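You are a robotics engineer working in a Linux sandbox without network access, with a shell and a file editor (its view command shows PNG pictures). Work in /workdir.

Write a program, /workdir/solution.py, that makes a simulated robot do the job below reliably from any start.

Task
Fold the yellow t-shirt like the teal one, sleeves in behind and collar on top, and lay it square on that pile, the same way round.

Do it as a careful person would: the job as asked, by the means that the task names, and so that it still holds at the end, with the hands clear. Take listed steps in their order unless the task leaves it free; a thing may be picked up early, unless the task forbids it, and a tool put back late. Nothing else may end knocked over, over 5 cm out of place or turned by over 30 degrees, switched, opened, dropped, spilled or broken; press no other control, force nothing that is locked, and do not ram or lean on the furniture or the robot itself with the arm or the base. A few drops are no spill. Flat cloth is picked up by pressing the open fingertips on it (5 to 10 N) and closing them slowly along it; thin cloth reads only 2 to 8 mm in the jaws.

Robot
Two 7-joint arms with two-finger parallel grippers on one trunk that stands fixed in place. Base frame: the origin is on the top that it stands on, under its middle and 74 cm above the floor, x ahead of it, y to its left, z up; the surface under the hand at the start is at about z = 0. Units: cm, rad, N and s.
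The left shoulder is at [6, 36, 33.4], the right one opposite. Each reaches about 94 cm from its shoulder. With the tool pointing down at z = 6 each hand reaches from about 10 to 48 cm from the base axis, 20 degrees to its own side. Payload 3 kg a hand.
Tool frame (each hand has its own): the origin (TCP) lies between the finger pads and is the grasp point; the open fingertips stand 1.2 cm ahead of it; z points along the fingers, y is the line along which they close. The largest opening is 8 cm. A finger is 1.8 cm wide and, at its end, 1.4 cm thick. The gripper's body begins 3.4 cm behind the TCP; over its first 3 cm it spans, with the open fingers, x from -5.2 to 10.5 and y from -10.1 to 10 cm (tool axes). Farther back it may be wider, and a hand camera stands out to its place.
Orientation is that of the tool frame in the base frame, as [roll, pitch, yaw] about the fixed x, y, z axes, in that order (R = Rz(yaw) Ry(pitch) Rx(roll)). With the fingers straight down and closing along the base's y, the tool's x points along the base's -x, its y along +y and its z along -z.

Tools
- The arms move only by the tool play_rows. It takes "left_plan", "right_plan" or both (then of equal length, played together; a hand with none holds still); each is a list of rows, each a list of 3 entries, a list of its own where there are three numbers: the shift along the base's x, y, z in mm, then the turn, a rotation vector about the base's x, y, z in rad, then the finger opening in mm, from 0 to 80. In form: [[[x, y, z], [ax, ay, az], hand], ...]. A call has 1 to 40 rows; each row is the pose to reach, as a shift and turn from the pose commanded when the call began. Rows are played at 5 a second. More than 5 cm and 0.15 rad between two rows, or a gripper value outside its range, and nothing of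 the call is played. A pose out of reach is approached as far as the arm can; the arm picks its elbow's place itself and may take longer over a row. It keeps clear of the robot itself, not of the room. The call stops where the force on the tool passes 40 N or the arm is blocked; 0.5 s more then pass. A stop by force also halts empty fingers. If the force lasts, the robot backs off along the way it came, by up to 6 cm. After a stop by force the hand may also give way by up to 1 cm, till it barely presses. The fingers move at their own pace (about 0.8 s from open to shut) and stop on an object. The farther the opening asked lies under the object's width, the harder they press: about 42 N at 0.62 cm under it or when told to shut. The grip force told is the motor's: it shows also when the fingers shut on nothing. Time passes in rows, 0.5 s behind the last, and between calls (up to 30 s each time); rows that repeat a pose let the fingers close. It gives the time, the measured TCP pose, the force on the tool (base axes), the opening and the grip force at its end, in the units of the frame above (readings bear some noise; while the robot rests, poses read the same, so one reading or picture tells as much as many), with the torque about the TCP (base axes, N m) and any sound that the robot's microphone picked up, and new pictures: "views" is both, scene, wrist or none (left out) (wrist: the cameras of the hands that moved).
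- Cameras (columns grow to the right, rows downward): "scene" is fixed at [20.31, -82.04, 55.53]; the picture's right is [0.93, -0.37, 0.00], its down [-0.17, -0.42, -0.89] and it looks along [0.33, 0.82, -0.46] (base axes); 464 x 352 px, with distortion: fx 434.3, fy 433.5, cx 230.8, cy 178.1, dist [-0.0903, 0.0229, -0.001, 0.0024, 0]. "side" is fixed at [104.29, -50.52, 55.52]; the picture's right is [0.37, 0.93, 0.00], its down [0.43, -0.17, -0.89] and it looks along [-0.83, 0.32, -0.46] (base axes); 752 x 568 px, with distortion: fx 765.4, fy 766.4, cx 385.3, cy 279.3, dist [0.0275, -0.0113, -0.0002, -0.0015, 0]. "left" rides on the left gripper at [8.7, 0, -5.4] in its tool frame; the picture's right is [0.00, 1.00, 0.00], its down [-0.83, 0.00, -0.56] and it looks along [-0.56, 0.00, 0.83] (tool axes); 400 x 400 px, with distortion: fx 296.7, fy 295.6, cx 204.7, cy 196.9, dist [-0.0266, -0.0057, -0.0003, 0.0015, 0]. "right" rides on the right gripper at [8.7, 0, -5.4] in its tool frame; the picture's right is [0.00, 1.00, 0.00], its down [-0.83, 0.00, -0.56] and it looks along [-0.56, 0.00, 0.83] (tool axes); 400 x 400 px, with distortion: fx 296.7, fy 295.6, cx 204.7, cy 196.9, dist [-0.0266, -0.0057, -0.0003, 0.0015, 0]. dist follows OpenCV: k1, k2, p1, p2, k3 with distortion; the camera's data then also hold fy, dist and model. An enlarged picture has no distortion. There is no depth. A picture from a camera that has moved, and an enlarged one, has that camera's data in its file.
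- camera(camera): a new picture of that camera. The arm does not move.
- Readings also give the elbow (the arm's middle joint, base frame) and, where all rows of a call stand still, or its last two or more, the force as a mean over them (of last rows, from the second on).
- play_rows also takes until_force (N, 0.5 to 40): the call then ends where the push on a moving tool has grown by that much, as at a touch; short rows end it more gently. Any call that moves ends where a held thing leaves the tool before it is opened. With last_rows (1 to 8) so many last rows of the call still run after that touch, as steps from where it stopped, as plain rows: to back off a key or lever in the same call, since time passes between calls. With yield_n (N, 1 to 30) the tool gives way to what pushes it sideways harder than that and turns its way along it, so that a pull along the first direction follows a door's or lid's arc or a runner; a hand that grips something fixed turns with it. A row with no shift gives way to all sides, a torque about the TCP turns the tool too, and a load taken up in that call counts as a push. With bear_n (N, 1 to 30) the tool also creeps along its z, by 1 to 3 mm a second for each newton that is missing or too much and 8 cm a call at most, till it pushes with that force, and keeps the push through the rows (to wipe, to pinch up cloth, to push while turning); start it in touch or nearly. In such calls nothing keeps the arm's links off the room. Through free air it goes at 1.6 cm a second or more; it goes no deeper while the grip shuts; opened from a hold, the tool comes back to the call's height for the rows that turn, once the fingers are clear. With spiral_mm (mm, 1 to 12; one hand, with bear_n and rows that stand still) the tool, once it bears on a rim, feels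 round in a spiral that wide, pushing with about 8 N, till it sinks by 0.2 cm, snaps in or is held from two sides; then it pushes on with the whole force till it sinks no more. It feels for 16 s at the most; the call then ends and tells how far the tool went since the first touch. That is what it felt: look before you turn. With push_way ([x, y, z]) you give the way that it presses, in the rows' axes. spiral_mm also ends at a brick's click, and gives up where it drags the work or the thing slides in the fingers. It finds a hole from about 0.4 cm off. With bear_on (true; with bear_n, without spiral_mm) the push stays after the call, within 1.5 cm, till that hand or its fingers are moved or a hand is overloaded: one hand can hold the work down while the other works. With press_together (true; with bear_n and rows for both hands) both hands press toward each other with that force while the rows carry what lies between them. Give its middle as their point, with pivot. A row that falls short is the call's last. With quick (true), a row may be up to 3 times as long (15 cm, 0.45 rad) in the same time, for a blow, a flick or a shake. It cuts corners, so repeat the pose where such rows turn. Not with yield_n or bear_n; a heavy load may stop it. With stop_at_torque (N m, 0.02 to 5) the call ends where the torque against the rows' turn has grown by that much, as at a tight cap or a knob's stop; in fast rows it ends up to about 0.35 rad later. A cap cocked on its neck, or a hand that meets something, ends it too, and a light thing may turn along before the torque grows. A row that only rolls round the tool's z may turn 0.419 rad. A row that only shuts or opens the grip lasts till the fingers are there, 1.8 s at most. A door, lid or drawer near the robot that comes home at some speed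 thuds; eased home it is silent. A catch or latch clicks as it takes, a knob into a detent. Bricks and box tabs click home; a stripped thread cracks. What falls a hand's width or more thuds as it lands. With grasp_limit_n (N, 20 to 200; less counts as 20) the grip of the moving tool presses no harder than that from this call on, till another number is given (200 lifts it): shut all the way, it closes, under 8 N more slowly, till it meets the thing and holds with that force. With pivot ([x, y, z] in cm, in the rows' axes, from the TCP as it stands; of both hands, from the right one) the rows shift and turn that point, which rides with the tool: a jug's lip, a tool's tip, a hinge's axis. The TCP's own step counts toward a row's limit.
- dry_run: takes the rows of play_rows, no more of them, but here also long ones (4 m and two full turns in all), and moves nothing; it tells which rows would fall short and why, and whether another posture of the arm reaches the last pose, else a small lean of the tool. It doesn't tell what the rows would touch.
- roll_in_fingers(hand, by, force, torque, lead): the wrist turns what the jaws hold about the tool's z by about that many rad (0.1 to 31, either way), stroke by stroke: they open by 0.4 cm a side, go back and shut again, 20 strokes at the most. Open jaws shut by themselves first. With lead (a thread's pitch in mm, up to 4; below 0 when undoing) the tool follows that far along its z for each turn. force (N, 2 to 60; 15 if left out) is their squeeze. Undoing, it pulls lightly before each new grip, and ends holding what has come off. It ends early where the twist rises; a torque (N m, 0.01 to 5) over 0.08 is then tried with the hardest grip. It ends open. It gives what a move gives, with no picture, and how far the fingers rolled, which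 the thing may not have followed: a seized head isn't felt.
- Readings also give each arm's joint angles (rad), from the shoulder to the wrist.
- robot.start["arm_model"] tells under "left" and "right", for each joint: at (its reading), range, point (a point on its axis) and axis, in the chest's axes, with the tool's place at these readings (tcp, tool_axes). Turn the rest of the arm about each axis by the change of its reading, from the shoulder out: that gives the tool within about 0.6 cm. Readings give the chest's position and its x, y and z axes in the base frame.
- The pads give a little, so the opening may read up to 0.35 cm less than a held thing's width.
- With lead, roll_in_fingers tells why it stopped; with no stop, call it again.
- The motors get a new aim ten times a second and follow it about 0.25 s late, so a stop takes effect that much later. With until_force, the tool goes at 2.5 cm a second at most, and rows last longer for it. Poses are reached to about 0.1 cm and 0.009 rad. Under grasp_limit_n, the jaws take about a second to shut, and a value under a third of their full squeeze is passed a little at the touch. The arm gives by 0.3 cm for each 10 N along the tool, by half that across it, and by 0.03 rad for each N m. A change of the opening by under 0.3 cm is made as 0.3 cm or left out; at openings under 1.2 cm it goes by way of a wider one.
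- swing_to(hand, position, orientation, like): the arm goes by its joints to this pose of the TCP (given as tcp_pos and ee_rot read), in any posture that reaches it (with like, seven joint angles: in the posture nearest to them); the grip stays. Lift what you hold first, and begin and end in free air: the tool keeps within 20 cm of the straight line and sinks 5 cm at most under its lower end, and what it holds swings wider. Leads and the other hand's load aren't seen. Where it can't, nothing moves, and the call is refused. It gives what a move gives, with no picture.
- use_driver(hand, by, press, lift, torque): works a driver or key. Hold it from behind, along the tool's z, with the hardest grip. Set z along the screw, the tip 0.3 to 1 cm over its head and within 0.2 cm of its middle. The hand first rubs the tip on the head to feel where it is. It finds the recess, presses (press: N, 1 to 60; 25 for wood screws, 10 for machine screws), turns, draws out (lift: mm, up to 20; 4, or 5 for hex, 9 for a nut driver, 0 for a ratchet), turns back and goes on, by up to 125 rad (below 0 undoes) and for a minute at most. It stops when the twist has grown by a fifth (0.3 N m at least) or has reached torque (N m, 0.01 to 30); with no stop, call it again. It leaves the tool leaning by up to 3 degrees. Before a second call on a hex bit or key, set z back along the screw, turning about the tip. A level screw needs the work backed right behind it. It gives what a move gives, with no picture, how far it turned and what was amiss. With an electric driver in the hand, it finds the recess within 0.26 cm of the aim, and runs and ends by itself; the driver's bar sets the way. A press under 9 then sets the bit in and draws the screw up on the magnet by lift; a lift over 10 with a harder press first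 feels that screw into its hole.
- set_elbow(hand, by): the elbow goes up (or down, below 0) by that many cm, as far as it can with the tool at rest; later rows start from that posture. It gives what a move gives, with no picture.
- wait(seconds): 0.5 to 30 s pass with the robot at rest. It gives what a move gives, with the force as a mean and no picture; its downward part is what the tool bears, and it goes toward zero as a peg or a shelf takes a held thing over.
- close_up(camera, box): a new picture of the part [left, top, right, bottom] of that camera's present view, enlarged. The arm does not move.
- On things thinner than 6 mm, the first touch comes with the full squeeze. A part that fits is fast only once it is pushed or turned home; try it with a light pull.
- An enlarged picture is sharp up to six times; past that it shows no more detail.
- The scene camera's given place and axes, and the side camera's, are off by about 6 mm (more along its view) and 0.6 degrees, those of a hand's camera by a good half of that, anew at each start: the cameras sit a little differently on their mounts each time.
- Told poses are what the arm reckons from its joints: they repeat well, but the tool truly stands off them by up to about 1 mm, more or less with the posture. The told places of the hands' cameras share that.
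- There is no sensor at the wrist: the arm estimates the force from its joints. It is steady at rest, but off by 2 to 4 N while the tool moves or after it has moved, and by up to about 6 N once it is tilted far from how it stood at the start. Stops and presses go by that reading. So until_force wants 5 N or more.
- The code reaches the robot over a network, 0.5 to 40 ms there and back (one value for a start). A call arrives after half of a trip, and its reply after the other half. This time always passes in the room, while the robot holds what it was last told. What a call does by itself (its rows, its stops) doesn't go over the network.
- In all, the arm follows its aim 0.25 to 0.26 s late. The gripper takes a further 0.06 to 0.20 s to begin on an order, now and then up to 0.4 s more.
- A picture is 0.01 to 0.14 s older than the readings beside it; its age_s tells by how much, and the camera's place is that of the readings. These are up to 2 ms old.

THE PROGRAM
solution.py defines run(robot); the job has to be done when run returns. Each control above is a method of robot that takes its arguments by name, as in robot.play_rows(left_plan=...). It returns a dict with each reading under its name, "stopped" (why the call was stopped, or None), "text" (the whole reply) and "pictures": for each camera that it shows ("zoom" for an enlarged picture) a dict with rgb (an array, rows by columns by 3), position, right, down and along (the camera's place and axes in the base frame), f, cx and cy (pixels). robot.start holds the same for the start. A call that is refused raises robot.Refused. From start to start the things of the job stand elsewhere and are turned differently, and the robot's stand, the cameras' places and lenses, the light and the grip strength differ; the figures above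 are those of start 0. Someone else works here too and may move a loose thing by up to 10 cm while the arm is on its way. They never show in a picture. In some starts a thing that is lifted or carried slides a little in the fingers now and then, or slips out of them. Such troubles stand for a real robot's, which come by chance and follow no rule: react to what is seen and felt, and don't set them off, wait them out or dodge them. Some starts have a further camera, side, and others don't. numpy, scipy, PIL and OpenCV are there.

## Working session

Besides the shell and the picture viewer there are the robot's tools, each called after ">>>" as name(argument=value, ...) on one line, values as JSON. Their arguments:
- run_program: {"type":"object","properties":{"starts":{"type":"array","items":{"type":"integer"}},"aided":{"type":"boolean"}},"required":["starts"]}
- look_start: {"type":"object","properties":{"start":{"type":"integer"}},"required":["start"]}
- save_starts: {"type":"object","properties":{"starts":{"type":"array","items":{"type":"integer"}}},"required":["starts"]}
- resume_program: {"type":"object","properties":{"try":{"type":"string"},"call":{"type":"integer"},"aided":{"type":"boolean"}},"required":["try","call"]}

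Start 0 reads:
time_s: 0.0
left_tcp_pos: [48.48, -1.75, 34.43]
left_ee_rot: [-3.141, 0.0, -3.141]
left_force: [0.0, 0.0, 0.0]
left_wrist_torque: [0.0, 0.0, 0.0]
left_width: 8.01
left_grasp_force: 0.2
left_joint angles: [0.628, 0.052, 0.099, 1.97, -0.005, 1.119, 0.731]
left_elbow: [13.5, 29.51, 64.48]
right_tcp_pos: [47.85, -50.1, 31.29]
right_ee_rot: [-3.141, -0.002, -3.14]
right_force: [0.0, 0.0, 0.0]
right_wrist_torque: [0.0, 0.0, 0.0]
right_width: 8.01
right_grasp_force: 0.1
right_joint angles: [-0.333, -0.295, 0.007, 2.442, 0.002, 0.997, -0.328]
right_elbow: [4.8, -35.51, 66.0]
chest position: [-0.01, -0.0, 33.4]
chest axes: [[1.0, 0.0002, 0.0], [-0.0002, 1.0, 0.0], [0.0, 0.0, 1.0]]
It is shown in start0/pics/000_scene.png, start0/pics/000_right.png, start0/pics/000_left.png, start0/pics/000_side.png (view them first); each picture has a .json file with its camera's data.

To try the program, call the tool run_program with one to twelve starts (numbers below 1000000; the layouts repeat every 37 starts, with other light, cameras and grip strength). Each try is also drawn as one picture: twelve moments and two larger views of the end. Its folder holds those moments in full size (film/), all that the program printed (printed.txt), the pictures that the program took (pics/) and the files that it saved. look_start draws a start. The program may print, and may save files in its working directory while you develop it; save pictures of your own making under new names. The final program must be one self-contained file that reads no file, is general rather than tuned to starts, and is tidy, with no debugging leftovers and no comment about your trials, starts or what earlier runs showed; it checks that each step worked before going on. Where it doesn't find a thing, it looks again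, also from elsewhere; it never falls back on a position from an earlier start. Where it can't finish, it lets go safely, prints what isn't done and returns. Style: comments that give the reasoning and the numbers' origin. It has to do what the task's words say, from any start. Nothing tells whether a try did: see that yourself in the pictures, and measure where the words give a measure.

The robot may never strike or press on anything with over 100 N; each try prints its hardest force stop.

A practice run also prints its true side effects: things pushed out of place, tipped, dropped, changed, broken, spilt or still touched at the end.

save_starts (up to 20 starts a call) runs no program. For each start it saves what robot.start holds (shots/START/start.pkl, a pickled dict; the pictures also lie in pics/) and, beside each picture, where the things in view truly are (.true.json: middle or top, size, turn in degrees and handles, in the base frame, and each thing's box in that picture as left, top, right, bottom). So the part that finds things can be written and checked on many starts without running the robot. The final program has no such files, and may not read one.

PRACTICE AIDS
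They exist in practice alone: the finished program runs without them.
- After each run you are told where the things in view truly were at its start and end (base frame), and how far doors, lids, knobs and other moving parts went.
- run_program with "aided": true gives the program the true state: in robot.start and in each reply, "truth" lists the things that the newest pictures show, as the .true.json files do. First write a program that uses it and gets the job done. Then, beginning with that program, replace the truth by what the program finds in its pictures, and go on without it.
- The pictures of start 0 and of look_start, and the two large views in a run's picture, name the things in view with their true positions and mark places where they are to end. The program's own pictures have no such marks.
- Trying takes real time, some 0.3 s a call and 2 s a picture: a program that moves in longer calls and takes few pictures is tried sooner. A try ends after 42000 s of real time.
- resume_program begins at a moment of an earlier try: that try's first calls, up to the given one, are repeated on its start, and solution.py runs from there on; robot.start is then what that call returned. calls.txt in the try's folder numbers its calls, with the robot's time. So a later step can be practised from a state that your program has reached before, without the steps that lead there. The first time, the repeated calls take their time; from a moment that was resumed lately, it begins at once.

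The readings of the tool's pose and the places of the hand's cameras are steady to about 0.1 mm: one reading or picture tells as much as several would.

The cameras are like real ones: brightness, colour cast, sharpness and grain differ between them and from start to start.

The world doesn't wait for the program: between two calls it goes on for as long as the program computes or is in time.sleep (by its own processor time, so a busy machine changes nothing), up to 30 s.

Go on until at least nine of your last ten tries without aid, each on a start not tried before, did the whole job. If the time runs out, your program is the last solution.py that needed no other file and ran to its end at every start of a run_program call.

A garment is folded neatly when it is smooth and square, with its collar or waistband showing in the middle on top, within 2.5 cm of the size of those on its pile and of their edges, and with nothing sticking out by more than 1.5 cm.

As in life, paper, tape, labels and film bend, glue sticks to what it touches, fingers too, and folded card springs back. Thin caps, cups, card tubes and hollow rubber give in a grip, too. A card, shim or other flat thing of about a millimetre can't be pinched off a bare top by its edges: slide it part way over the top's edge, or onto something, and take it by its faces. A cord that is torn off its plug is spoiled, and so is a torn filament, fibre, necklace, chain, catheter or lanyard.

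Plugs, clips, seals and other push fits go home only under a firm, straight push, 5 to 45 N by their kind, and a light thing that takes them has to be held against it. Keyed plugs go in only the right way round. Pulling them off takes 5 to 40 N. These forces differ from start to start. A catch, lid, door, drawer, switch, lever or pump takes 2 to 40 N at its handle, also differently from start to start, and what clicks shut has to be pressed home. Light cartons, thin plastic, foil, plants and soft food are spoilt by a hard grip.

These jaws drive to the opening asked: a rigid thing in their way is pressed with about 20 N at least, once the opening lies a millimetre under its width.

```bash
cd /workdir; ls -laR . | head -50; cat start0/pics/*.json; nproc; free -g; python3 -c "import cv2, scipy, numpy; print(cv2.__version__, scipy.__version__, numpy.__version__)"; pip list 2>/dev/null
```

```text
.:
total 16
drwxr-xr-x  4 agent agent 4096 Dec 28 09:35 .
drwxr-xr-x 22 root  root  4096 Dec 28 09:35 ..
drwxr-xr-x  2 agent agent 4096 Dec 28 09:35 pics
drwxr-xr-x  3 agent agent 4096 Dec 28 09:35 start0

./pics:
total 8
drwxr-xr-x 2 agent agent 4096 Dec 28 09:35 .
drwxr-xr-x 4 agent agent 4096 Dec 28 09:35 ..

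./start0:
total 12
drwxr-xr-x 3 agent agent 4096 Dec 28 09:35 .
drwxr-xr-x 4 agent agent 4096 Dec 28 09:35 ..
drwxr-xr-x 2 agent agent 4096 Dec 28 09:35 pics

./start0/pics:
total 1076
drwxr-xr-x 2 agent agent   4096 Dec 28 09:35 .
drwxr-xr-x 3 agent agent   4096 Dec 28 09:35 ..
-rw-r--r-- 1 agent agent    269 Jan  1  1970 000_left.json
-rw-r--r-- 1 agent agent 171711 Jan  1  1970 000_left.png
-rw-r--r-- 1 agent agent    274 Jan  1  1970 000_right.json
-rw-r--r-- 1 agent agent 166588 Jan  1  1970 000_right.png
-rw-r--r-- 1 agent agent    273 Jan  1  1970 000_scene.json
-rw-r--r-- 1 agent agent 209627 Jan  1  1970 000_scene.png
-rw-r--r-- 1 agent agent    273 Jan  1  1970 000_side.json
-rw-r--r-- 1 agent agent 523230 Jan  1  1970 000_side.png
{"position": [39.88, -1.85, 39.84], "right": [0.0, 1.0, -0.0004], "down": [0.827, 0.0002, 0.5622], "along": [0.5622, -0.0002, -0.8269], "f": 296.7, "cx": 204.7, "cy": 196.9, "fy": 295.6, "dist": [-0.0266, -0.0057, -0.0003, 0.0015, 0], "model": "radial", "age_s": 0.021}{"position": [39.17, -50.09, 36.73], "right": [-0.0015, 1.0, -0.0004], "down": [0.8279, 0.0015, 0.5609], "along": [0.5609, 0.0005, -0.8279], "f": 296.7, "cx": 204.7, "cy": 196.9, "fy": 295.6, "dist": [-0.0266, -0.0057, -0.0003, 0.0015, 0], "model": "radial", "age_s": 0.047}{"position": [20.31, -82.04, 55.53], "right": [0.9276, -0.3736, 0.0], "down": [-0.1708, -0.4241, -0.8894], "along": [0.3323, 0.825, -0.4572], "f": 434.3, "cx": 230.8, "cy": 178.1, "fy": 433.5, "dist": [-0.0903, 0.0229, -0.001, 0.0024, 0], "model": "radial", "age_s": 0.066}{"position": [104.29, -50.52, 55.52], "right": [0.3651, 0.931, 0.0], "down": [0.4294, -0.1684, -0.8873], "along": [-0.826, 0.324, -0.4612], "f": 765.4, "cx": 385.3, "cy": 279.3, "fy": 766.4, "dist": [0.0275, -0.0113, -0.0002, -0.0015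, 0], "model": "radial", "age_s": 0.075}2
               total        used        free      shared  buff/cache   available
Mem:               3           0           3           0           0           3
Swap:              0           0           0
4.12.0 1.16.1 2.3.5
```

View /workdir/start0/pics/000_scene.png

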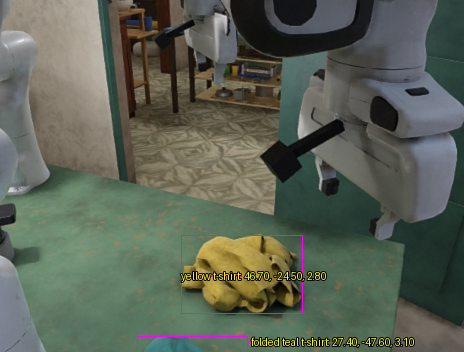

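View /workdir/start0/pics/000_side.png

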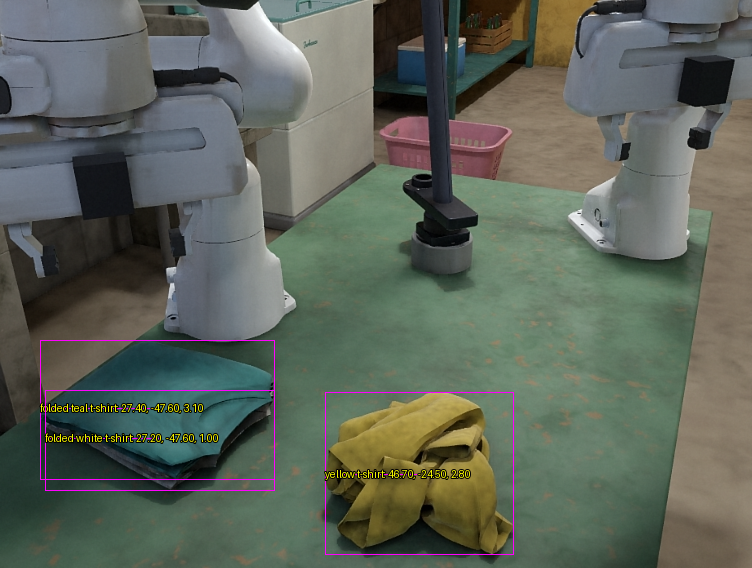

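View /workdir/start0/pics/000_left.png

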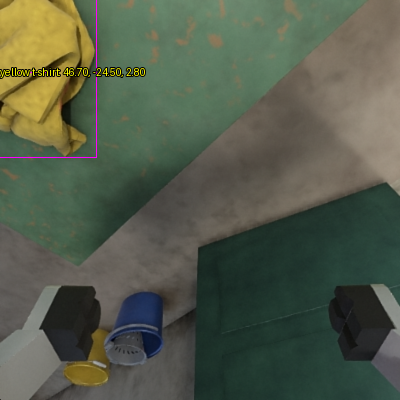

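View /workdir/start0/pics/000_right.png

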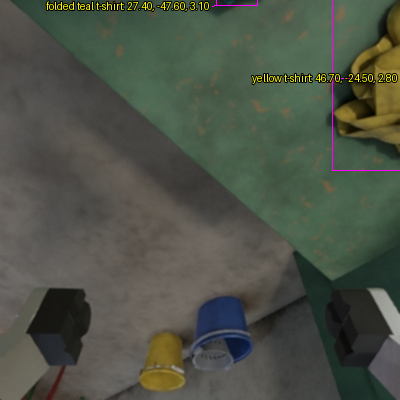

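>>> save_starts(starts=[0,1,2,3,4,5,6,7,8,9,10,11,12,13,14,15,16,17,18,19])

```text
shots/0: start.pkl, pics/000_scene.true.json, pics/000_right.true.json, pics/000_left.true.json, pics/000_side.true.json
shots/1: start.pkl, pics/000_scene.true.json, pics/000_right.true.json, pics/000_left.true.json, pics/000_side.true.json
shots/2: start.pkl, pics/000_scene.true.json, pics/000_right.true.json, pics/000_left.true.json, pics/000_side.true.json
shots/3: start.pkl, pics/000_scene.true.json, pics/000_right.true.json, pics/000_left.true.json, pics/000_side.true.json
shots/4: start.pkl, pics/000_scene.true.json, pics/000_right.true.json, pics/000_left.true.json, pics/000_side.true.json
shots/5: start.pkl, pics/000_scene.true.json, pics/000_right.true.json, pics/000_left.true.json, pics/000_side.true.json
shots/6: start.pkl, pics/000_scene.true.json, pics/000_right.true.json, pics/000_left.true.json, pics/000_side.true.json
shots/7: start.pkl, pics/000_scene.true.json, pics/000_right.true.json, pics/000_left.true.json, pics/000_side.true.json
shots/8: start.pkl, pics/000_scene.true.json, pics/000_right.true.json, pics/000_left.true.json, pics/000_side.true.json
shots/9: start.pkl, pics/000_scene.true.json, pics/000_right.true.json, pics/000_left.true.json, pics/000_side.true.json
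shots/10: start.pkl, pics/000_scene.true.json, pics/000_right.true.json, pics/000_left.true.json, pics/000_side.true.json
shots/11: start.pkl, pics/000_scene.true.json, pics/000_right.true.json, pics/000_left.true.json, pics/000_side.true.json
shots/12: start.pkl, pics/000_scene.true.json, pics/000_right.true.json, pics/000_left.true.json, pics/000_side.true.json
shots/13: start.pkl, pics/000_scene.true.json, pics/000_right.true.json, pics/000_left.true.json, pics/000_side.true.json
shots/14: start.pkl, pics/000_scene.true.json, pics/000_right.true.json, pics/000_left.true.json, pics/000_side.true.json
shots/15: start.pkl, pics/000_scene.true.json, pics/000_right.true.json, pics/000_left.true.json, pics/000_side.true.json
shots/16: start.pkl, pics/000_scene.true.json, pics/000_right.true.json, pics/000_left.true.json, pics/000_side.true.json
shots/17: start.pkl, pics/000_scene.true.json, pics/000_right.true.json, pics/000_left.true.json, pics/000_side.true.json
shots/18: start.pkl, pics/000_scene.true.json, pics/000_right.true.json, pics/000_left.true.json, pics/000_side.true.json
shots/19: start.pkl, pics/000_scene.true.json, pics/000_right.true.json, pics/000_left.true.json, pics/000_side.true.json
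```

>>> look_start(start=1)

```text
time_s: 0.0
left_tcp_pos: [45.96, 48.96, 33.51]
left_ee_rot: [3.142, 0.0, -3.14]
left_force: [0.0, 0.0, 0.0]
left_wrist_torque: [0.0, 0.0, 0.0]
left_width: 7.99
left_grasp_force: 0.1
left_joint angles: [-0.284, -0.387, -0.028, 2.468, -0.012, 1.061, -0.304]
left_elbow: [1.82, 35.01, 65.81]
right_tcp_pos: [55.53, 6.99, 33.02]
right_ee_rot: [3.141, 0.0, -3.141]
right_force: [0.0, 0.0, 0.0]
right_wrist_torque: [0.0, 0.0, 0.0]
right_width: 7.99
right_grasp_force: 0.0
right_joint angles: [0.644, 0.333, 0.08, 1.625, -0.028, 1.185, 0.731]
right_elbow: [20.09, -24.6, 60.59]
chest position: [0.01, 0.01, 33.4]
chest axes: [[1.0, 0.0004, 0.0], [-0.0004, 1.0, 0.0], [0.0, 0.0, 1.0]]
pictures: runs/002_start1/pics/000_scene.png, runs/002_start1/pics/000_right.png, runs/002_start1/pics/000_left.png, runs/002_start1/pics/000_side.png
```

>>> save_starts(starts=[20,21,22,23,24,25,26,27,28,29,30,31,32,33,34,35,36,37,38,39])

```text
shots/20: start.pkl, pics/000_scene.true.json, pics/000_right.true.json, pics/000_left.true.json, pics/000_side.true.json
shots/21: start.pkl, pics/000_scene.true.json, pics/000_right.true.json, pics/000_left.true.json, pics/000_side.true.json
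shots/22: start.pkl, pics/000_scene.true.json, pics/000_right.true.json, pics/000_left.true.json, pics/000_side.true.json
shots/23: start.pkl, pics/000_scene.true.json, pics/000_right.true.json, pics/000_left.true.json, pics/000_side.true.json
shots/24: start.pkl, pics/000_scene.true.json, pics/000_right.true.json, pics/000_left.true.json, pics/000_side.true.json
shots/25: start.pkl, pics/000_scene.true.json, pics/000_right.true.json, pics/000_left.true.json, pics/000_side.true.json
shots/26: start.pkl, pics/000_scene.true.json, pics/000_right.true.json, pics/000_left.true.json, pics/000_side.true.json
shots/27: start.pkl, pics/000_scene.true.json, pics/000_right.true.json, pics/000_left.true.json, pics/000_side.true.json
shots/28: start.pkl, pics/000_scene.true.json, pics/000_right.true.json, pics/000_left.true.json, pics/000_side.true.json
shots/29: start.pkl, pics/000_scene.true.json, pics/000_right.true.json, pics/000_left.true.json, pics/000_side.true.json
shots/30: start.pkl, pics/000_scene.true.json, pics/000_right.true.json, pics/000_left.true.json, pics/000_side.true.json
shots/31: start.pkl, pics/000_scene.true.json, pics/000_right.true.json, pics/000_left.true.json, pics/000_side.true.json
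shots/32: start.pkl, pics/000_scene.true.json, pics/000_right.true.json, pics/000_left.true.json, pics/000_side.true.json
shots/33: start.pkl, pics/000_scene.true.json, pics/000_right.true.json, pics/000_left.true.json, pics/000_side.true.json
shots/34: start.pkl, pics/000_scene.true.json, pics/000_right.true.json, pics/000_left.true.json, pics/000_side.true.json
shots/35: start.pkl, pics/000_scene.true.json, pics/000_right.true.json, pics/000_left.true.json, pics/000_side.true.json
shots/36: start.pkl, pics/000_scene.true.json, pics/000_right.true.json, pics/000_left.true.json, pics/000_side.true.json
shots/37: start.pkl, pics/000_scene.true.json, pics/000_right.true.json, pics/000_left.true.json, pics/000_side.true.json
shots/38: start.pkl, pics/000_scene.true.json, pics/000_right.true.json, pics/000_left.true.json, pics/000_side.true.json
shots/39: start.pkl, pics/000_scene.true.json, pics/000_right.true.json, pics/000_left.true.json, pics/000_side.true.json
```

```bash
cd /workdir; mkdir -p tmp; cat > tmp/summ.py <<'E'
import pickle, json, glob, numpy as np, cv2
rows=[]
for s in range(40):
    d=pickle.load(open(f'shots/{s}/start.pkl','rb'))
    t=json.load(open(f'shots/{s}/pics/000_scene.true.json'))
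    print(s, list(d['pictures']), 'L',d['left_tcp_pos'],'R',d['right_tcp_pos'], 'sh', d['arm_model']['left']['point'][0], d['arm_model']['right']['point'][0], d['chest position'])
    for th in t['things']:
        print('    ',th['name'],th['centre'],th.get('size'),th.get('yaw'),th.get('lies_open'),th.get('top_z'))
for g in range(0,40,10):
    ims=[]
    for s in range(g,g+10):
        d=pickle.load(open(f'shots/{s}/start.pkl','rb'))
        row=[]
        for c in ['scene','side']:
            if c in d['pictures']: im=cv2.resize(d['pictures'][c]['rgb'],(400,300),interpolation=cv2.INTER_AREA)
            else: im=np.zeros((300,400,3),np.uint8)
            im=np.ascontiguousarray(im)
            cv2.putText(im,f'{s} {c}',(5,20),0,0.7,(255,0,0),2)
            row.append(im)
        ims.append(np.hstack(row))
    cv2.imwrite(f'tmp/m{g}.png',np.vstack([np.hstack(ims[i:i+2]) for i in range(0,10,2)])[:,:,::-1])
E
python3 tmp/summ.py
```

```text
0 ['scene', 'right', 'left', 'side'] L [48.48, -1.75, 34.43] R [47.85, -50.1, 31.29] sh [6.0, 36.0, 0.0] [6.0, -36.0, 0.0] [-0.01, -0.0, 33.4]
     yellow t-shirt [46.7, -24.5, 2.8] None None 0.21 7.3
     folded teal t-shirt [27.4, -47.6, 3.1] [18.9, 22.9, 2.1] -47.0 None None
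     folded white t-shirt [27.2, -47.6, 1.0] [18.9, 22.9, 2.1] -50.0 None None
1 ['scene', 'right', 'left', 'side'] L [45.96, 48.96, 33.51] R [55.53, 6.99, 33.02] sh [6.0, 36.0, 0.0] [6.0, -36.0, 0.0] [0.01, 0.01, 33.4]
     yellow t-shirt [27.6, 32.4, 2.8] None None 0.21 7.3
     folded teal t-shirt [50.1, 17.4, 3.1] [18.9, 22.9, 2.1] 53.0 None None
     folded white t-shirt [49.6, 16.8, 1.0] [18.9, 22.9, 2.1] 50.0 None None
2 ['scene', 'right', 'left', 'side'] L [41.15, 53.09, 32.77] R [53.64, 6.51, 28.97] sh [6.0, 36.0, 0.0] [6.0, -36.0, 0.0] [-0.01, 0.01, 33.41]
     yellow t-shirt [25.2, 30.7, 2.8] None None 0.21 7.3
     folded teal t-shirt [43.6, 10.8, 3.1] [18.9, 22.9, 2.1] 43.0 None None
     folded white t-shirt [43.6, 10.7, 1.0] [18.9, 22.9, 2.1] 40.0 None None
3 ['scene', 'right', 'left', 'side'] L [47.6, -9.39, 34.42] R [30.94, -47.4, 34.18] sh [6.0, 36.0, 0.0] [6.0, -36.0, 0.0] [0.0, -0.0, 33.41]
     yellow t-shirt [49.6, -27.9, 2.8] None None 0.21 7.3
     folded teal t-shirt [33.9, -52.0, 3.1] [18.9, 22.9, 2.1] -48.0 None None
     folded white t-shirt [33.8, -52.1, 1.0] [18.9, 22.9, 2.1] -51.0 None None
4 ['scene', 'right', 'left', 'side'] L [55.51, -7.47, 33.69] R [46.72, -50.08, 27.95] sh [6.0, 36.0, 0.0] [6.0, -36.0, 0.0] [0.01, 0.0, 33.41]
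     yellow t-shirt [37.7, -17.4, 2.8] None None 0.21 7.3
     folded teal t-shirt [26.1, -46.5, 3.1] [18.9, 22.9, 2.1] -44.0 None None
     folded white t-shirt [25.8, -46.4, 1.0] [18.9, 22.9, 2.1] -47.0 None None
5 ['scene', 'right', 'left', 'side'] L [36.51, 54.03, 27.45] R [53.26, 3.51, 36.44] sh [6.0, 36.0, 0.0] [6.0, -36.0, 0.0] [-0.0, -0.01, 33.4]
     yellow t-shirt [32.6, 47.5, 2.8] None None 0.2 7.3
     folded teal t-shirt [57.5, 30.2, 3.1] [18.9, 22.9, 2.1] 50.0 None None
     folded white t-shirt [57.1, 29.8, 1.0] [18.9, 22.9, 2.1] 47.0 None None
6 ['scene', 'right', 'left', 'side'] L [31.56, 41.5, 33.21] R [48.32, 4.56, 36.67] sh [6.0, 36.0, 0.0] [6.0, -36.0, 0.0] [-0.0, 0.0, 33.38]
     yellow t-shirt [32.5, 49.1, 2.8] None None 0.2 7.3
     folded teal t-shirt [58.5, 31.6, 3.1] [18.9, 22.9, 2.1] 48.0 None None
     folded white t-shirt [58.2, 31.2, 1.0] [18.9, 22.9, 2.1] 45.0 None None
7 ['scene', 'right', 'left', 'side'] L [55.62, -6.57, 31.47] R [34.98, -41.32, 35.82] sh [6.0, 36.0, 0.0] [6.0, -36.0, 0.0] [-0.01, -0.0, 33.39]
     yellow t-shirt [46.3, -26.9, 2.8] None None 0.2 7.3
     folded teal t-shirt [28.9, -46.3, 3.1] [18.9, 22.9, 2.1] -41.0 None None
     folded white t-shirt [28.6, -45.8, 1.0] [18.9, 22.9, 2.1] -43.0 None None
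8 ['scene', 'right', 'left', 'side'] L [35.24, 49.68, 27.45] R [55.23, 9.14, 35.85] sh [6.0, 36.0, 0.0] [6.0, -36.0, 0.0] [0.01, -0.0, 33.41]
     yellow t-shirt [28.3, 37.1, 2.8] None None 0.2 7.3
     folded teal t-shirt [46.7, 14.3, 3.1] [18.9, 22.9, 2.1] 51.0 None None
     folded white t-shirt [46.2, 13.8, 1.0] [18.9, 22.9, 2.1] 48.0 None None
9 ['scene', 'right', 'left', 'side'] L [54.95, -10.7, 25.82] R [38.93, -40.98, 32.36] sh [6.0, 36.0, 0.0] [6.0, -36.0, 0.0] [0.01, -0.01, 33.4]
     yellow t-shirt [45.4, -25.2, 2.8] None None 0.2 7.3
     folded teal t-shirt [32.4, -50.9, 3.1] [18.9, 22.9, 2.1] -46.0 None None
     folded white t-shirt [32.2, -50.9, 1.0] [18.9, 22.9, 2.1] -49.0 None None
10 ['scene', 'right', 'left', 'side'] L [41.13, 53.13, 26.15] R [60.21, 1.75, 27.09] sh [6.0, 36.0, 0.0] [6.0, -36.0, 0.0] [-0.0, -0.0, 33.4]
     yellow t-shirt [36.5, 50.5, 2.8] None None 0.2 7.3
     folded teal t-shirt [52.2, 26.6, 3.1] [18.9, 22.9, 2.1] 55.0 None None
     folded white t-shirt [51.6, 25.9, 1.0] [18.9, 22.9, 2.1] 53.0 None None
11 ['scene', 'right', 'left', 'side'] L [59.04, -5.03, 32.22] R [44.88, -53.38, 35.25] sh [6.0, 36.0, 0.0] [6.0, -36.0, 0.0] [-0.02, 0.0, 33.4]
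     yellow t-shirt [43.7, -23.0, 2.8] None None 0.21 7.3
     folded teal t-shirt [25.7, -44.3, 3.1] [18.9, 22.9, 2.1] -46.0 None None
     folded white t-shirt [25.4, -44.3, 1.0] [18.9, 22.9, 2.1] -48.0 None None
12 ['scene', 'right', 'left', 'side'] L [54.91, -11.02, 31.05] R [41.5, -46.11, 30.09] sh [6.0, 36.0, 0.0] [6.0, -36.0, 0.0] [0.0, -0.01, 33.41]
     yellow t-shirt [49.7, -33.0, 2.8] None None 0.2 7.3
     folded teal t-shirt [28.5, -54.9, 3.1] [18.9, 22.9, 2.1] -45.0 None None
     folded white t-shirt [28.2, -54.8, 1.0] [18.9, 22.9, 2.1] -48.0 None None
13 ['scene', 'right', 'left', 'side'] L [35.12, 43.24, 27.52] R [55.69, 5.67, 29.96] sh [6.0, 36.0, 0.0] [6.0, -36.0, 0.0] [-0.01, -0.01, 33.39]
     yellow t-shirt [30.2, 34.6, 2.8] None None 0.21 7.3
     folded teal t-shirt [45.7, 11.0, 3.1] [18.9, 22.9, 2.1] 49.0 None None
     folded white t-shirt [45.3, 10.6, 1.0] [18.9, 22.9, 2.1] 47.0 None None
14 ['scene', 'right', 'left', 'side'] L [48.43, -2.43, 27.76] R [33.83, -40.87, 34.16] sh [6.0, 36.0, 0.0] [6.0, -36.0, 0.0] [0.0, -0.01, 33.42]
     yellow t-shirt [44.5, -19.6, 2.8] None None 0.2 7.3
     folded teal t-shirt [28.8, -48.5, 3.1] [18.9, 22.9, 2.1] -42.0 None None
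     folded white t-shirt [28.5, -48.2, 1.0] [18.9, 22.9, 2.1] -45.0 None None
15 ['scene', 'right', 'left', 'side'] L [55.73, -5.96, 27.7] R [44.05, -47.14, 35.77] sh [6.0, 36.0, 0.0] [6.0, -36.0, 0.0] [0.0, 0.01, 33.41]
     yellow t-shirt [46.6, -35.2, 2.8] None None 0.2 7.3
     folded teal t-shirt [31.2, -57.4, 3.1] [18.9, 22.9, 2.1] -37.0 None None
     folded white t-shirt [30.7, -56.8, 1.0] [18.9, 22.9, 2.1] -40.0 None None
16 ['scene', 'right', 'left', 'side'] L [45.09, 51.92, 30.42] R [55.26, 1.78, 36.08] sh [6.0, 36.0, 0.0] [6.0, -36.0, 0.0] [-0.01, 0.01, 33.4]
     yellow t-shirt [27.8, 33.8, 2.8] None None 0.2 7.3
     folded teal t-shirt [48.5, 16.6, 3.1] [18.9, 22.9, 2.1] 46.0 None None
     folded white t-shirt [48.4, 16.2, 1.0] [18.9, 22.9, 2.1] 43.0 None None
17 ['scene', 'right', 'left', 'side'] L [53.55, -8.86, 27.67] R [33.61, -44.7, 33.34] sh [6.0, 36.0, 0.0] [6.0, -36.0, 0.0] [-0.01, 0.0, 33.39]
     yellow t-shirt [42.2, -18.7, 2.8] None None 0.21 7.3
     folded teal t-shirt [25.7, -44.5, 3.1] [18.9, 22.9, 2.1] -42.0 None None
     folded white t-shirt [25.4, -44.3, 1.0] [18.9, 22.9, 2.1] -45.0 None None
18 ['scene', 'right', 'left', 'side'] L [55.05, -10.27, 27.75] R [39.14, -49.14, 34.86] sh [6.0, 36.0, 0.0] [6.0, -36.0, 0.0] [0.0, 0.01, 33.39]
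     yellow t-shirt [39.7, -16.6, 2.8] None None 0.2 7.3
     folded teal t-shirt [25.7, -44.0, 3.1] [18.9, 22.9, 2.1] -43.0 None None
     folded white t-shirt [25.3, -43.8, 1.0] [18.9, 22.9, 2.1] -45.0 None None
19 ['scene', 'right', 'left', 'side'] L [59.58, -7.69, 31.35] R [31.79, -45.46, 36.36] sh [6.0, 36.0, 0.0] [6.0, -36.0, 0.0] [0.0, -0.0, 33.4]
     yellow t-shirt [45.4, -22.0, 2.8] None None 0.21 7.3
     folded teal t-shirt [27.0, -46.5, 3.1] [18.9, 22.9, 2.1] -45.0 None None
     folded white t-shirt [26.7, -46.4, 1.0] [18.9, 22.9, 2.1] -47.0 None None
20 ['scene', 'right', 'left', 'side'] L [48.59, -0.97, 30.64] R [41.0, -56.53, 36.19] sh [6.0, 36.0, 0.0] [6.0, -36.0, 0.0] [-0.0, -0.0, 33.39]
     yellow t-shirt [50.2, -25.8, 2.8] None None 0.2 7.3
     folded teal t-shirt [25.9, -45.5, 3.1] [18.9, 22.9, 2.1] -45.0 None None
     folded white t-shirt [25.6, -45.4, 1.0] [18.9, 22.9, 2.1] -48.0 None None
21 ['scene', 'right', 'left', 'side'] L [31.95, 47.99, 30.27] R [57.3, 3.75, 34.31] sh [6.0, 36.0, 0.0] [6.0, -36.0, 0.0] [0.0, -0.01, 33.39]
     yellow t-shirt [21.5, 14.1, 2.8] None None 0.21 7.3
     folded teal t-shirt [48.4, 26.8, 3.1] [18.9, 22.9, 2.1] 94.0 None None
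     folded white t-shirt [48.4, 26.2, 1.0] [18.9, 22.9, 2.1] 92.0 None None
22 ['scene', 'right', 'left', 'side'] L [53.93, -0.63, 29.12] R [35.04, -51.36, 26.17] sh [6.0, 36.0, 0.0] [6.0, -36.0, 0.0] [-0.02, 0.01, 33.4]
     yellow t-shirt [46.7, -26.9, 2.8] None None 0.21 7.3
     folded teal t-shirt [26.9, -45.7, 3.1] [18.9, 22.9, 2.1] -43.0 None None
     folded white t-shirt [26.5, -45.6, 1.0] [18.9, 22.9, 2.1] -46.0 None None
23 ['scene', 'right', 'left', 'side'] L [41.71, 44.28, 35.77] R [47.84, 8.0, 26.5] sh [6.0, 36.0, 0.0] [6.0, -36.0, 0.0] [0.01, -0.0, 33.4]
     yellow t-shirt [33.4, 34.7, 2.8] None None 0.2 7.3
     folded teal t-shirt [49.2, 17.6, 3.1] [18.9, 22.9, 2.1] 52.0 None None
     folded white t-shirt [48.7, 17.1, 1.0] [18.9, 22.9, 2.1] 49.0 None None
24 ['scene', 'right', 'left', 'side'] L [51.17, -7.24, 33.77] R [41.63, -54.58, 35.38] sh [6.0, 36.0, 0.0] [6.0, -36.0, 0.0] [0.01, 0.01, 33.39]
     yellow t-shirt [40.5, -18.7, 2.8] None None 0.2 7.3
     folded teal t-shirt [26.9, -47.5, 3.1] [18.9, 22.9, 2.1] -41.0 None None
     folded white t-shirt [26.5, -47.0, 1.0] [18.9, 22.9, 2.1] -43.0 None None
25 ['scene', 'right', 'left', 'side'] L [54.06, -3.37, 36.7] R [32.23, -44.11, 34.82] sh [6.0, 36.0, 0.0] [6.0, -36.0, 0.0] [-0.0, -0.02, 33.4]
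     yellow t-shirt [48.9, -31.8, 2.8] None None 0.21 7.3
     folded teal t-shirt [34.8, -52.2, 3.1] [18.9, 22.9, 2.1] -40.0 None None
     folded white t-shirt [34.4, -51.7, 1.0] [18.9, 22.9, 2.1] -43.0 None None
26 ['scene', 'right', 'left', 'side'] L [55.82, -5.11, 27.67] R [36.3, -46.95, 28.96] sh [6.0, 36.0, 0.0] [6.0, -36.0, 0.0] [-0.02, 0.01, 33.4]
     yellow t-shirt [49.5, -26.8, 2.8] None None 0.21 7.3
     folded teal t-shirt [33.7, -53.5, 3.1] [18.9, 22.9, 2.1] -45.0 None None
     folded white t-shirt [33.4, -53.5, 1.0] [18.9, 22.9, 2.1] -48.0 None None
27 ['scene', 'right', 'left', 'side'] L [53.25, -2.48, 28.26] R [35.85, -40.11, 28.02] sh [6.0, 36.0, 0.0] [6.0, -36.0, 0.0] [-0.01, 0.0, 33.4]
     yellow t-shirt [47.8, -24.8, 2.8] None None 0.2 7.3
     folded teal t-shirt [28.1, -49.0, 3.1] [18.9, 22.9, 2.1] -43.0 None None
     folded white t-shirt [27.7, -48.8, 1.0] [18.9, 22.9, 2.1] -46.0 None None
28 ['scene', 'right', 'left', 'side'] L [56.52, -1.25, 32.34] R [36.66, -56.29, 29.07] sh [6.0, 36.0, 0.0] [6.0, -36.0, 0.0] [0.0, 0.01, 33.41]
     yellow t-shirt [46.0, -23.9, 2.8] None None 0.21 7.3
     folded teal t-shirt [29.2, -49.1, 3.1] [18.9, 22.9, 2.1] -38.0 None None
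     folded white t-shirt [28.7, -48.6, 1.0] [18.9, 22.9, 2.1] -41.0 None None
29 ['scene', 'right', 'left', 'side'] L [54.18, -10.57, 29.2] R [35.04, -44.19, 35.3] sh [6.0, 36.0, 0.0] [6.0, -36.0, 0.0] [-0.02, 0.01, 33.4]
     yellow t-shirt [47.8, -29.4, 2.8] None None 0.21 7.3
     folded teal t-shirt [28.6, -46.8, 3.1] [18.9, 22.9, 2.1] -37.0 None None
     folded white t-shirt [28.0, -46.2, 1.0] [18.9, 22.9, 2.1] -40.0 None None
30 ['scene', 'right', 'left', 'side'] L [47.9, -7.77, 36.76] R [46.98, -51.44, 33.6] sh [6.0, 36.0, 0.0] [6.0, -36.0, 0.0] [0.01, 0.01, 33.4]
     yellow t-shirt [39.8, -28.3, 2.8] None None 0.21 7.3
     folded teal t-shirt [24.3, -51.0, 3.1] [18.9, 22.9, 2.1] -47.0 None None
     folded white t-shirt [24.1, -51.0, 1.0] [18.9, 22.9, 2.1] -50.0 None None
31 ['scene', 'right', 'left', 'side'] L [56.05, -11.22, 36.41] R [36.9, -56.14, 26.44] sh [6.0, 36.0, 0.0] [6.0, -36.0, 0.0] [-0.01, 0.01, 33.4]
     yellow t-shirt [36.8, -24.4, 2.8] None None 0.21 7.3
     folded teal t-shirt [24.1, -49.0, 3.1] [18.9, 22.9, 2.1] -39.0 None None
     folded white t-shirt [23.7, -48.5, 1.0] [18.9, 22.9, 2.1] -42.0 None None
32 ['scene', 'right', 'left', 'side'] L [48.5, -0.83, 35.35] R [33.1, -50.95, 26.85] sh [6.0, 36.0, 0.0] [6.0, -36.0, 0.0] [-0.02, -0.01, 33.42]
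     yellow t-shirt [46.5, -25.6, 2.8] None None 0.2 7.3
     folded teal t-shirt [27.9, -47.4, 3.1] [18.9, 22.9, 2.1] -49.0 None None
     folded white t-shirt [27.8, -47.6, 1.0] [18.9, 22.9, 2.1] -52.0 None None
33 ['scene', 'right', 'left', 'side'] L [55.37, -8.16, 29.92] R [44.45, -52.25, 31.71] sh [6.0, 36.0, 0.0] [6.0, -36.0, 0.0] [0.01, 0.0, 33.4]
     yellow t-shirt [46.5, -24.9, 2.8] None None 0.21 7.3
     folded teal t-shirt [29.0, -47.3, 3.1] [18.9, 22.9, 2.1] -39.0 None None
     folded white t-shirt [28.6, -46.8, 1.0] [18.9, 22.9, 2.1] -42.0 None None
34 ['scene', 'right', 'left', 'side'] L [40.5, 56.64, 30.24] R [55.14, 9.63, 35.22] sh [6.0, 36.0, 0.0] [6.0, -36.0, 0.0] [-0.0, -0.01, 33.39]
     yellow t-shirt [26.8, 39.0, 2.8] None None 0.2 7.3
     folded teal t-shirt [44.2, 18.1, 3.1] [18.9, 22.9, 2.1] 49.0 None None
     folded white t-shirt [43.7, 17.8, 1.0] [18.9, 22.9, 2.1] 46.0 None None
35 ['scene', 'right', 'left', 'side'] L [53.72, -8.78, 35.42] R [38.04, -49.45, 27.6] sh [6.0, 36.0, 0.0] [6.0, -36.0, 0.0] [0.0, -0.01, 33.39]
     yellow t-shirt [38.8, -27.5, 2.8] None None 0.2 7.3
     folded teal t-shirt [22.8, -51.0, 3.1] [18.9, 22.9, 2.1] -43.0 None None
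     folded white t-shirt [22.4, -50.8, 1.0] [18.9, 22.9, 2.1] -45.0 None None
36 ['scene', 'right', 'left', 'side'] L [57.21, -1.53, 31.65] R [40.49, -51.2, 27.83] sh [6.0, 36.0, 0.0] [6.0, -36.0, 0.0] [-0.0, -0.0, 33.42]
     yellow t-shirt [38.5, -21.2, 2.8] None None 0.21 7.3
     folded teal t-shirt [26.3, -44.9, 3.1] [18.9, 22.9, 2.1] -42.0 None None
     folded white t-shirt [25.9, -44.6, 1.0] [18.9, 22.9, 2.1] -45.0 None None
37 ['scene', 'right', 'left', 'side'] L [61.37, -9.08, 30.42] R [41.28, -52.59, 36.74] sh [6.0, 36.0, 0.0] [6.0, -36.0, 0.0] [-0.02, -0.01, 33.39]
     yellow t-shirt [46.7, -24.5, 2.8] None None 0.21 7.3
     folded teal t-shirt [27.4, -47.6, 3.1] [18.9, 22.9, 2.1] -47.0 None None
     folded white t-shirt [27.2, -47.6, 1.0] [18.9, 22.9, 2.1] -50.0 None None
38 ['scene', 'right', 'left', 'side'] L [40.32, 54.96, 36.7] R [55.76, 4.91, 28.47] sh [6.0, 36.0, 0.0] [6.0, -36.0, 0.0] [0.0, -0.0, 33.41]
     yellow t-shirt [27.6, 32.4, 2.8] None None 0.21 7.3
     folded teal t-shirt [50.1, 17.4, 3.1] [18.9, 22.9, 2.1] 53.0 None None
     folded white t-shirt [49.6, 16.8, 1.0] [18.9, 22.9, 2.1] 50.0 None None
39 ['scene', 'right', 'left', 'side'] L [35.2, 48.24, 28.85] R [54.01, 0.29, 29.75] sh [6.0, 36.0, 0.0] [6.0, -36.0, 0.0] [-0.01, 0.0, 33.39]
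     yellow t-shirt [25.2, 30.7, 2.8] None None 0.21 7.3
     folded teal t-shirt [43.6, 10.8, 3.1] [18.9, 22.9, 2.1] 43.0 None None
     folded white t-shirt [43.6, 10.7, 1.0] [18.9, 22.9, 2.1] 40.0 None None
```

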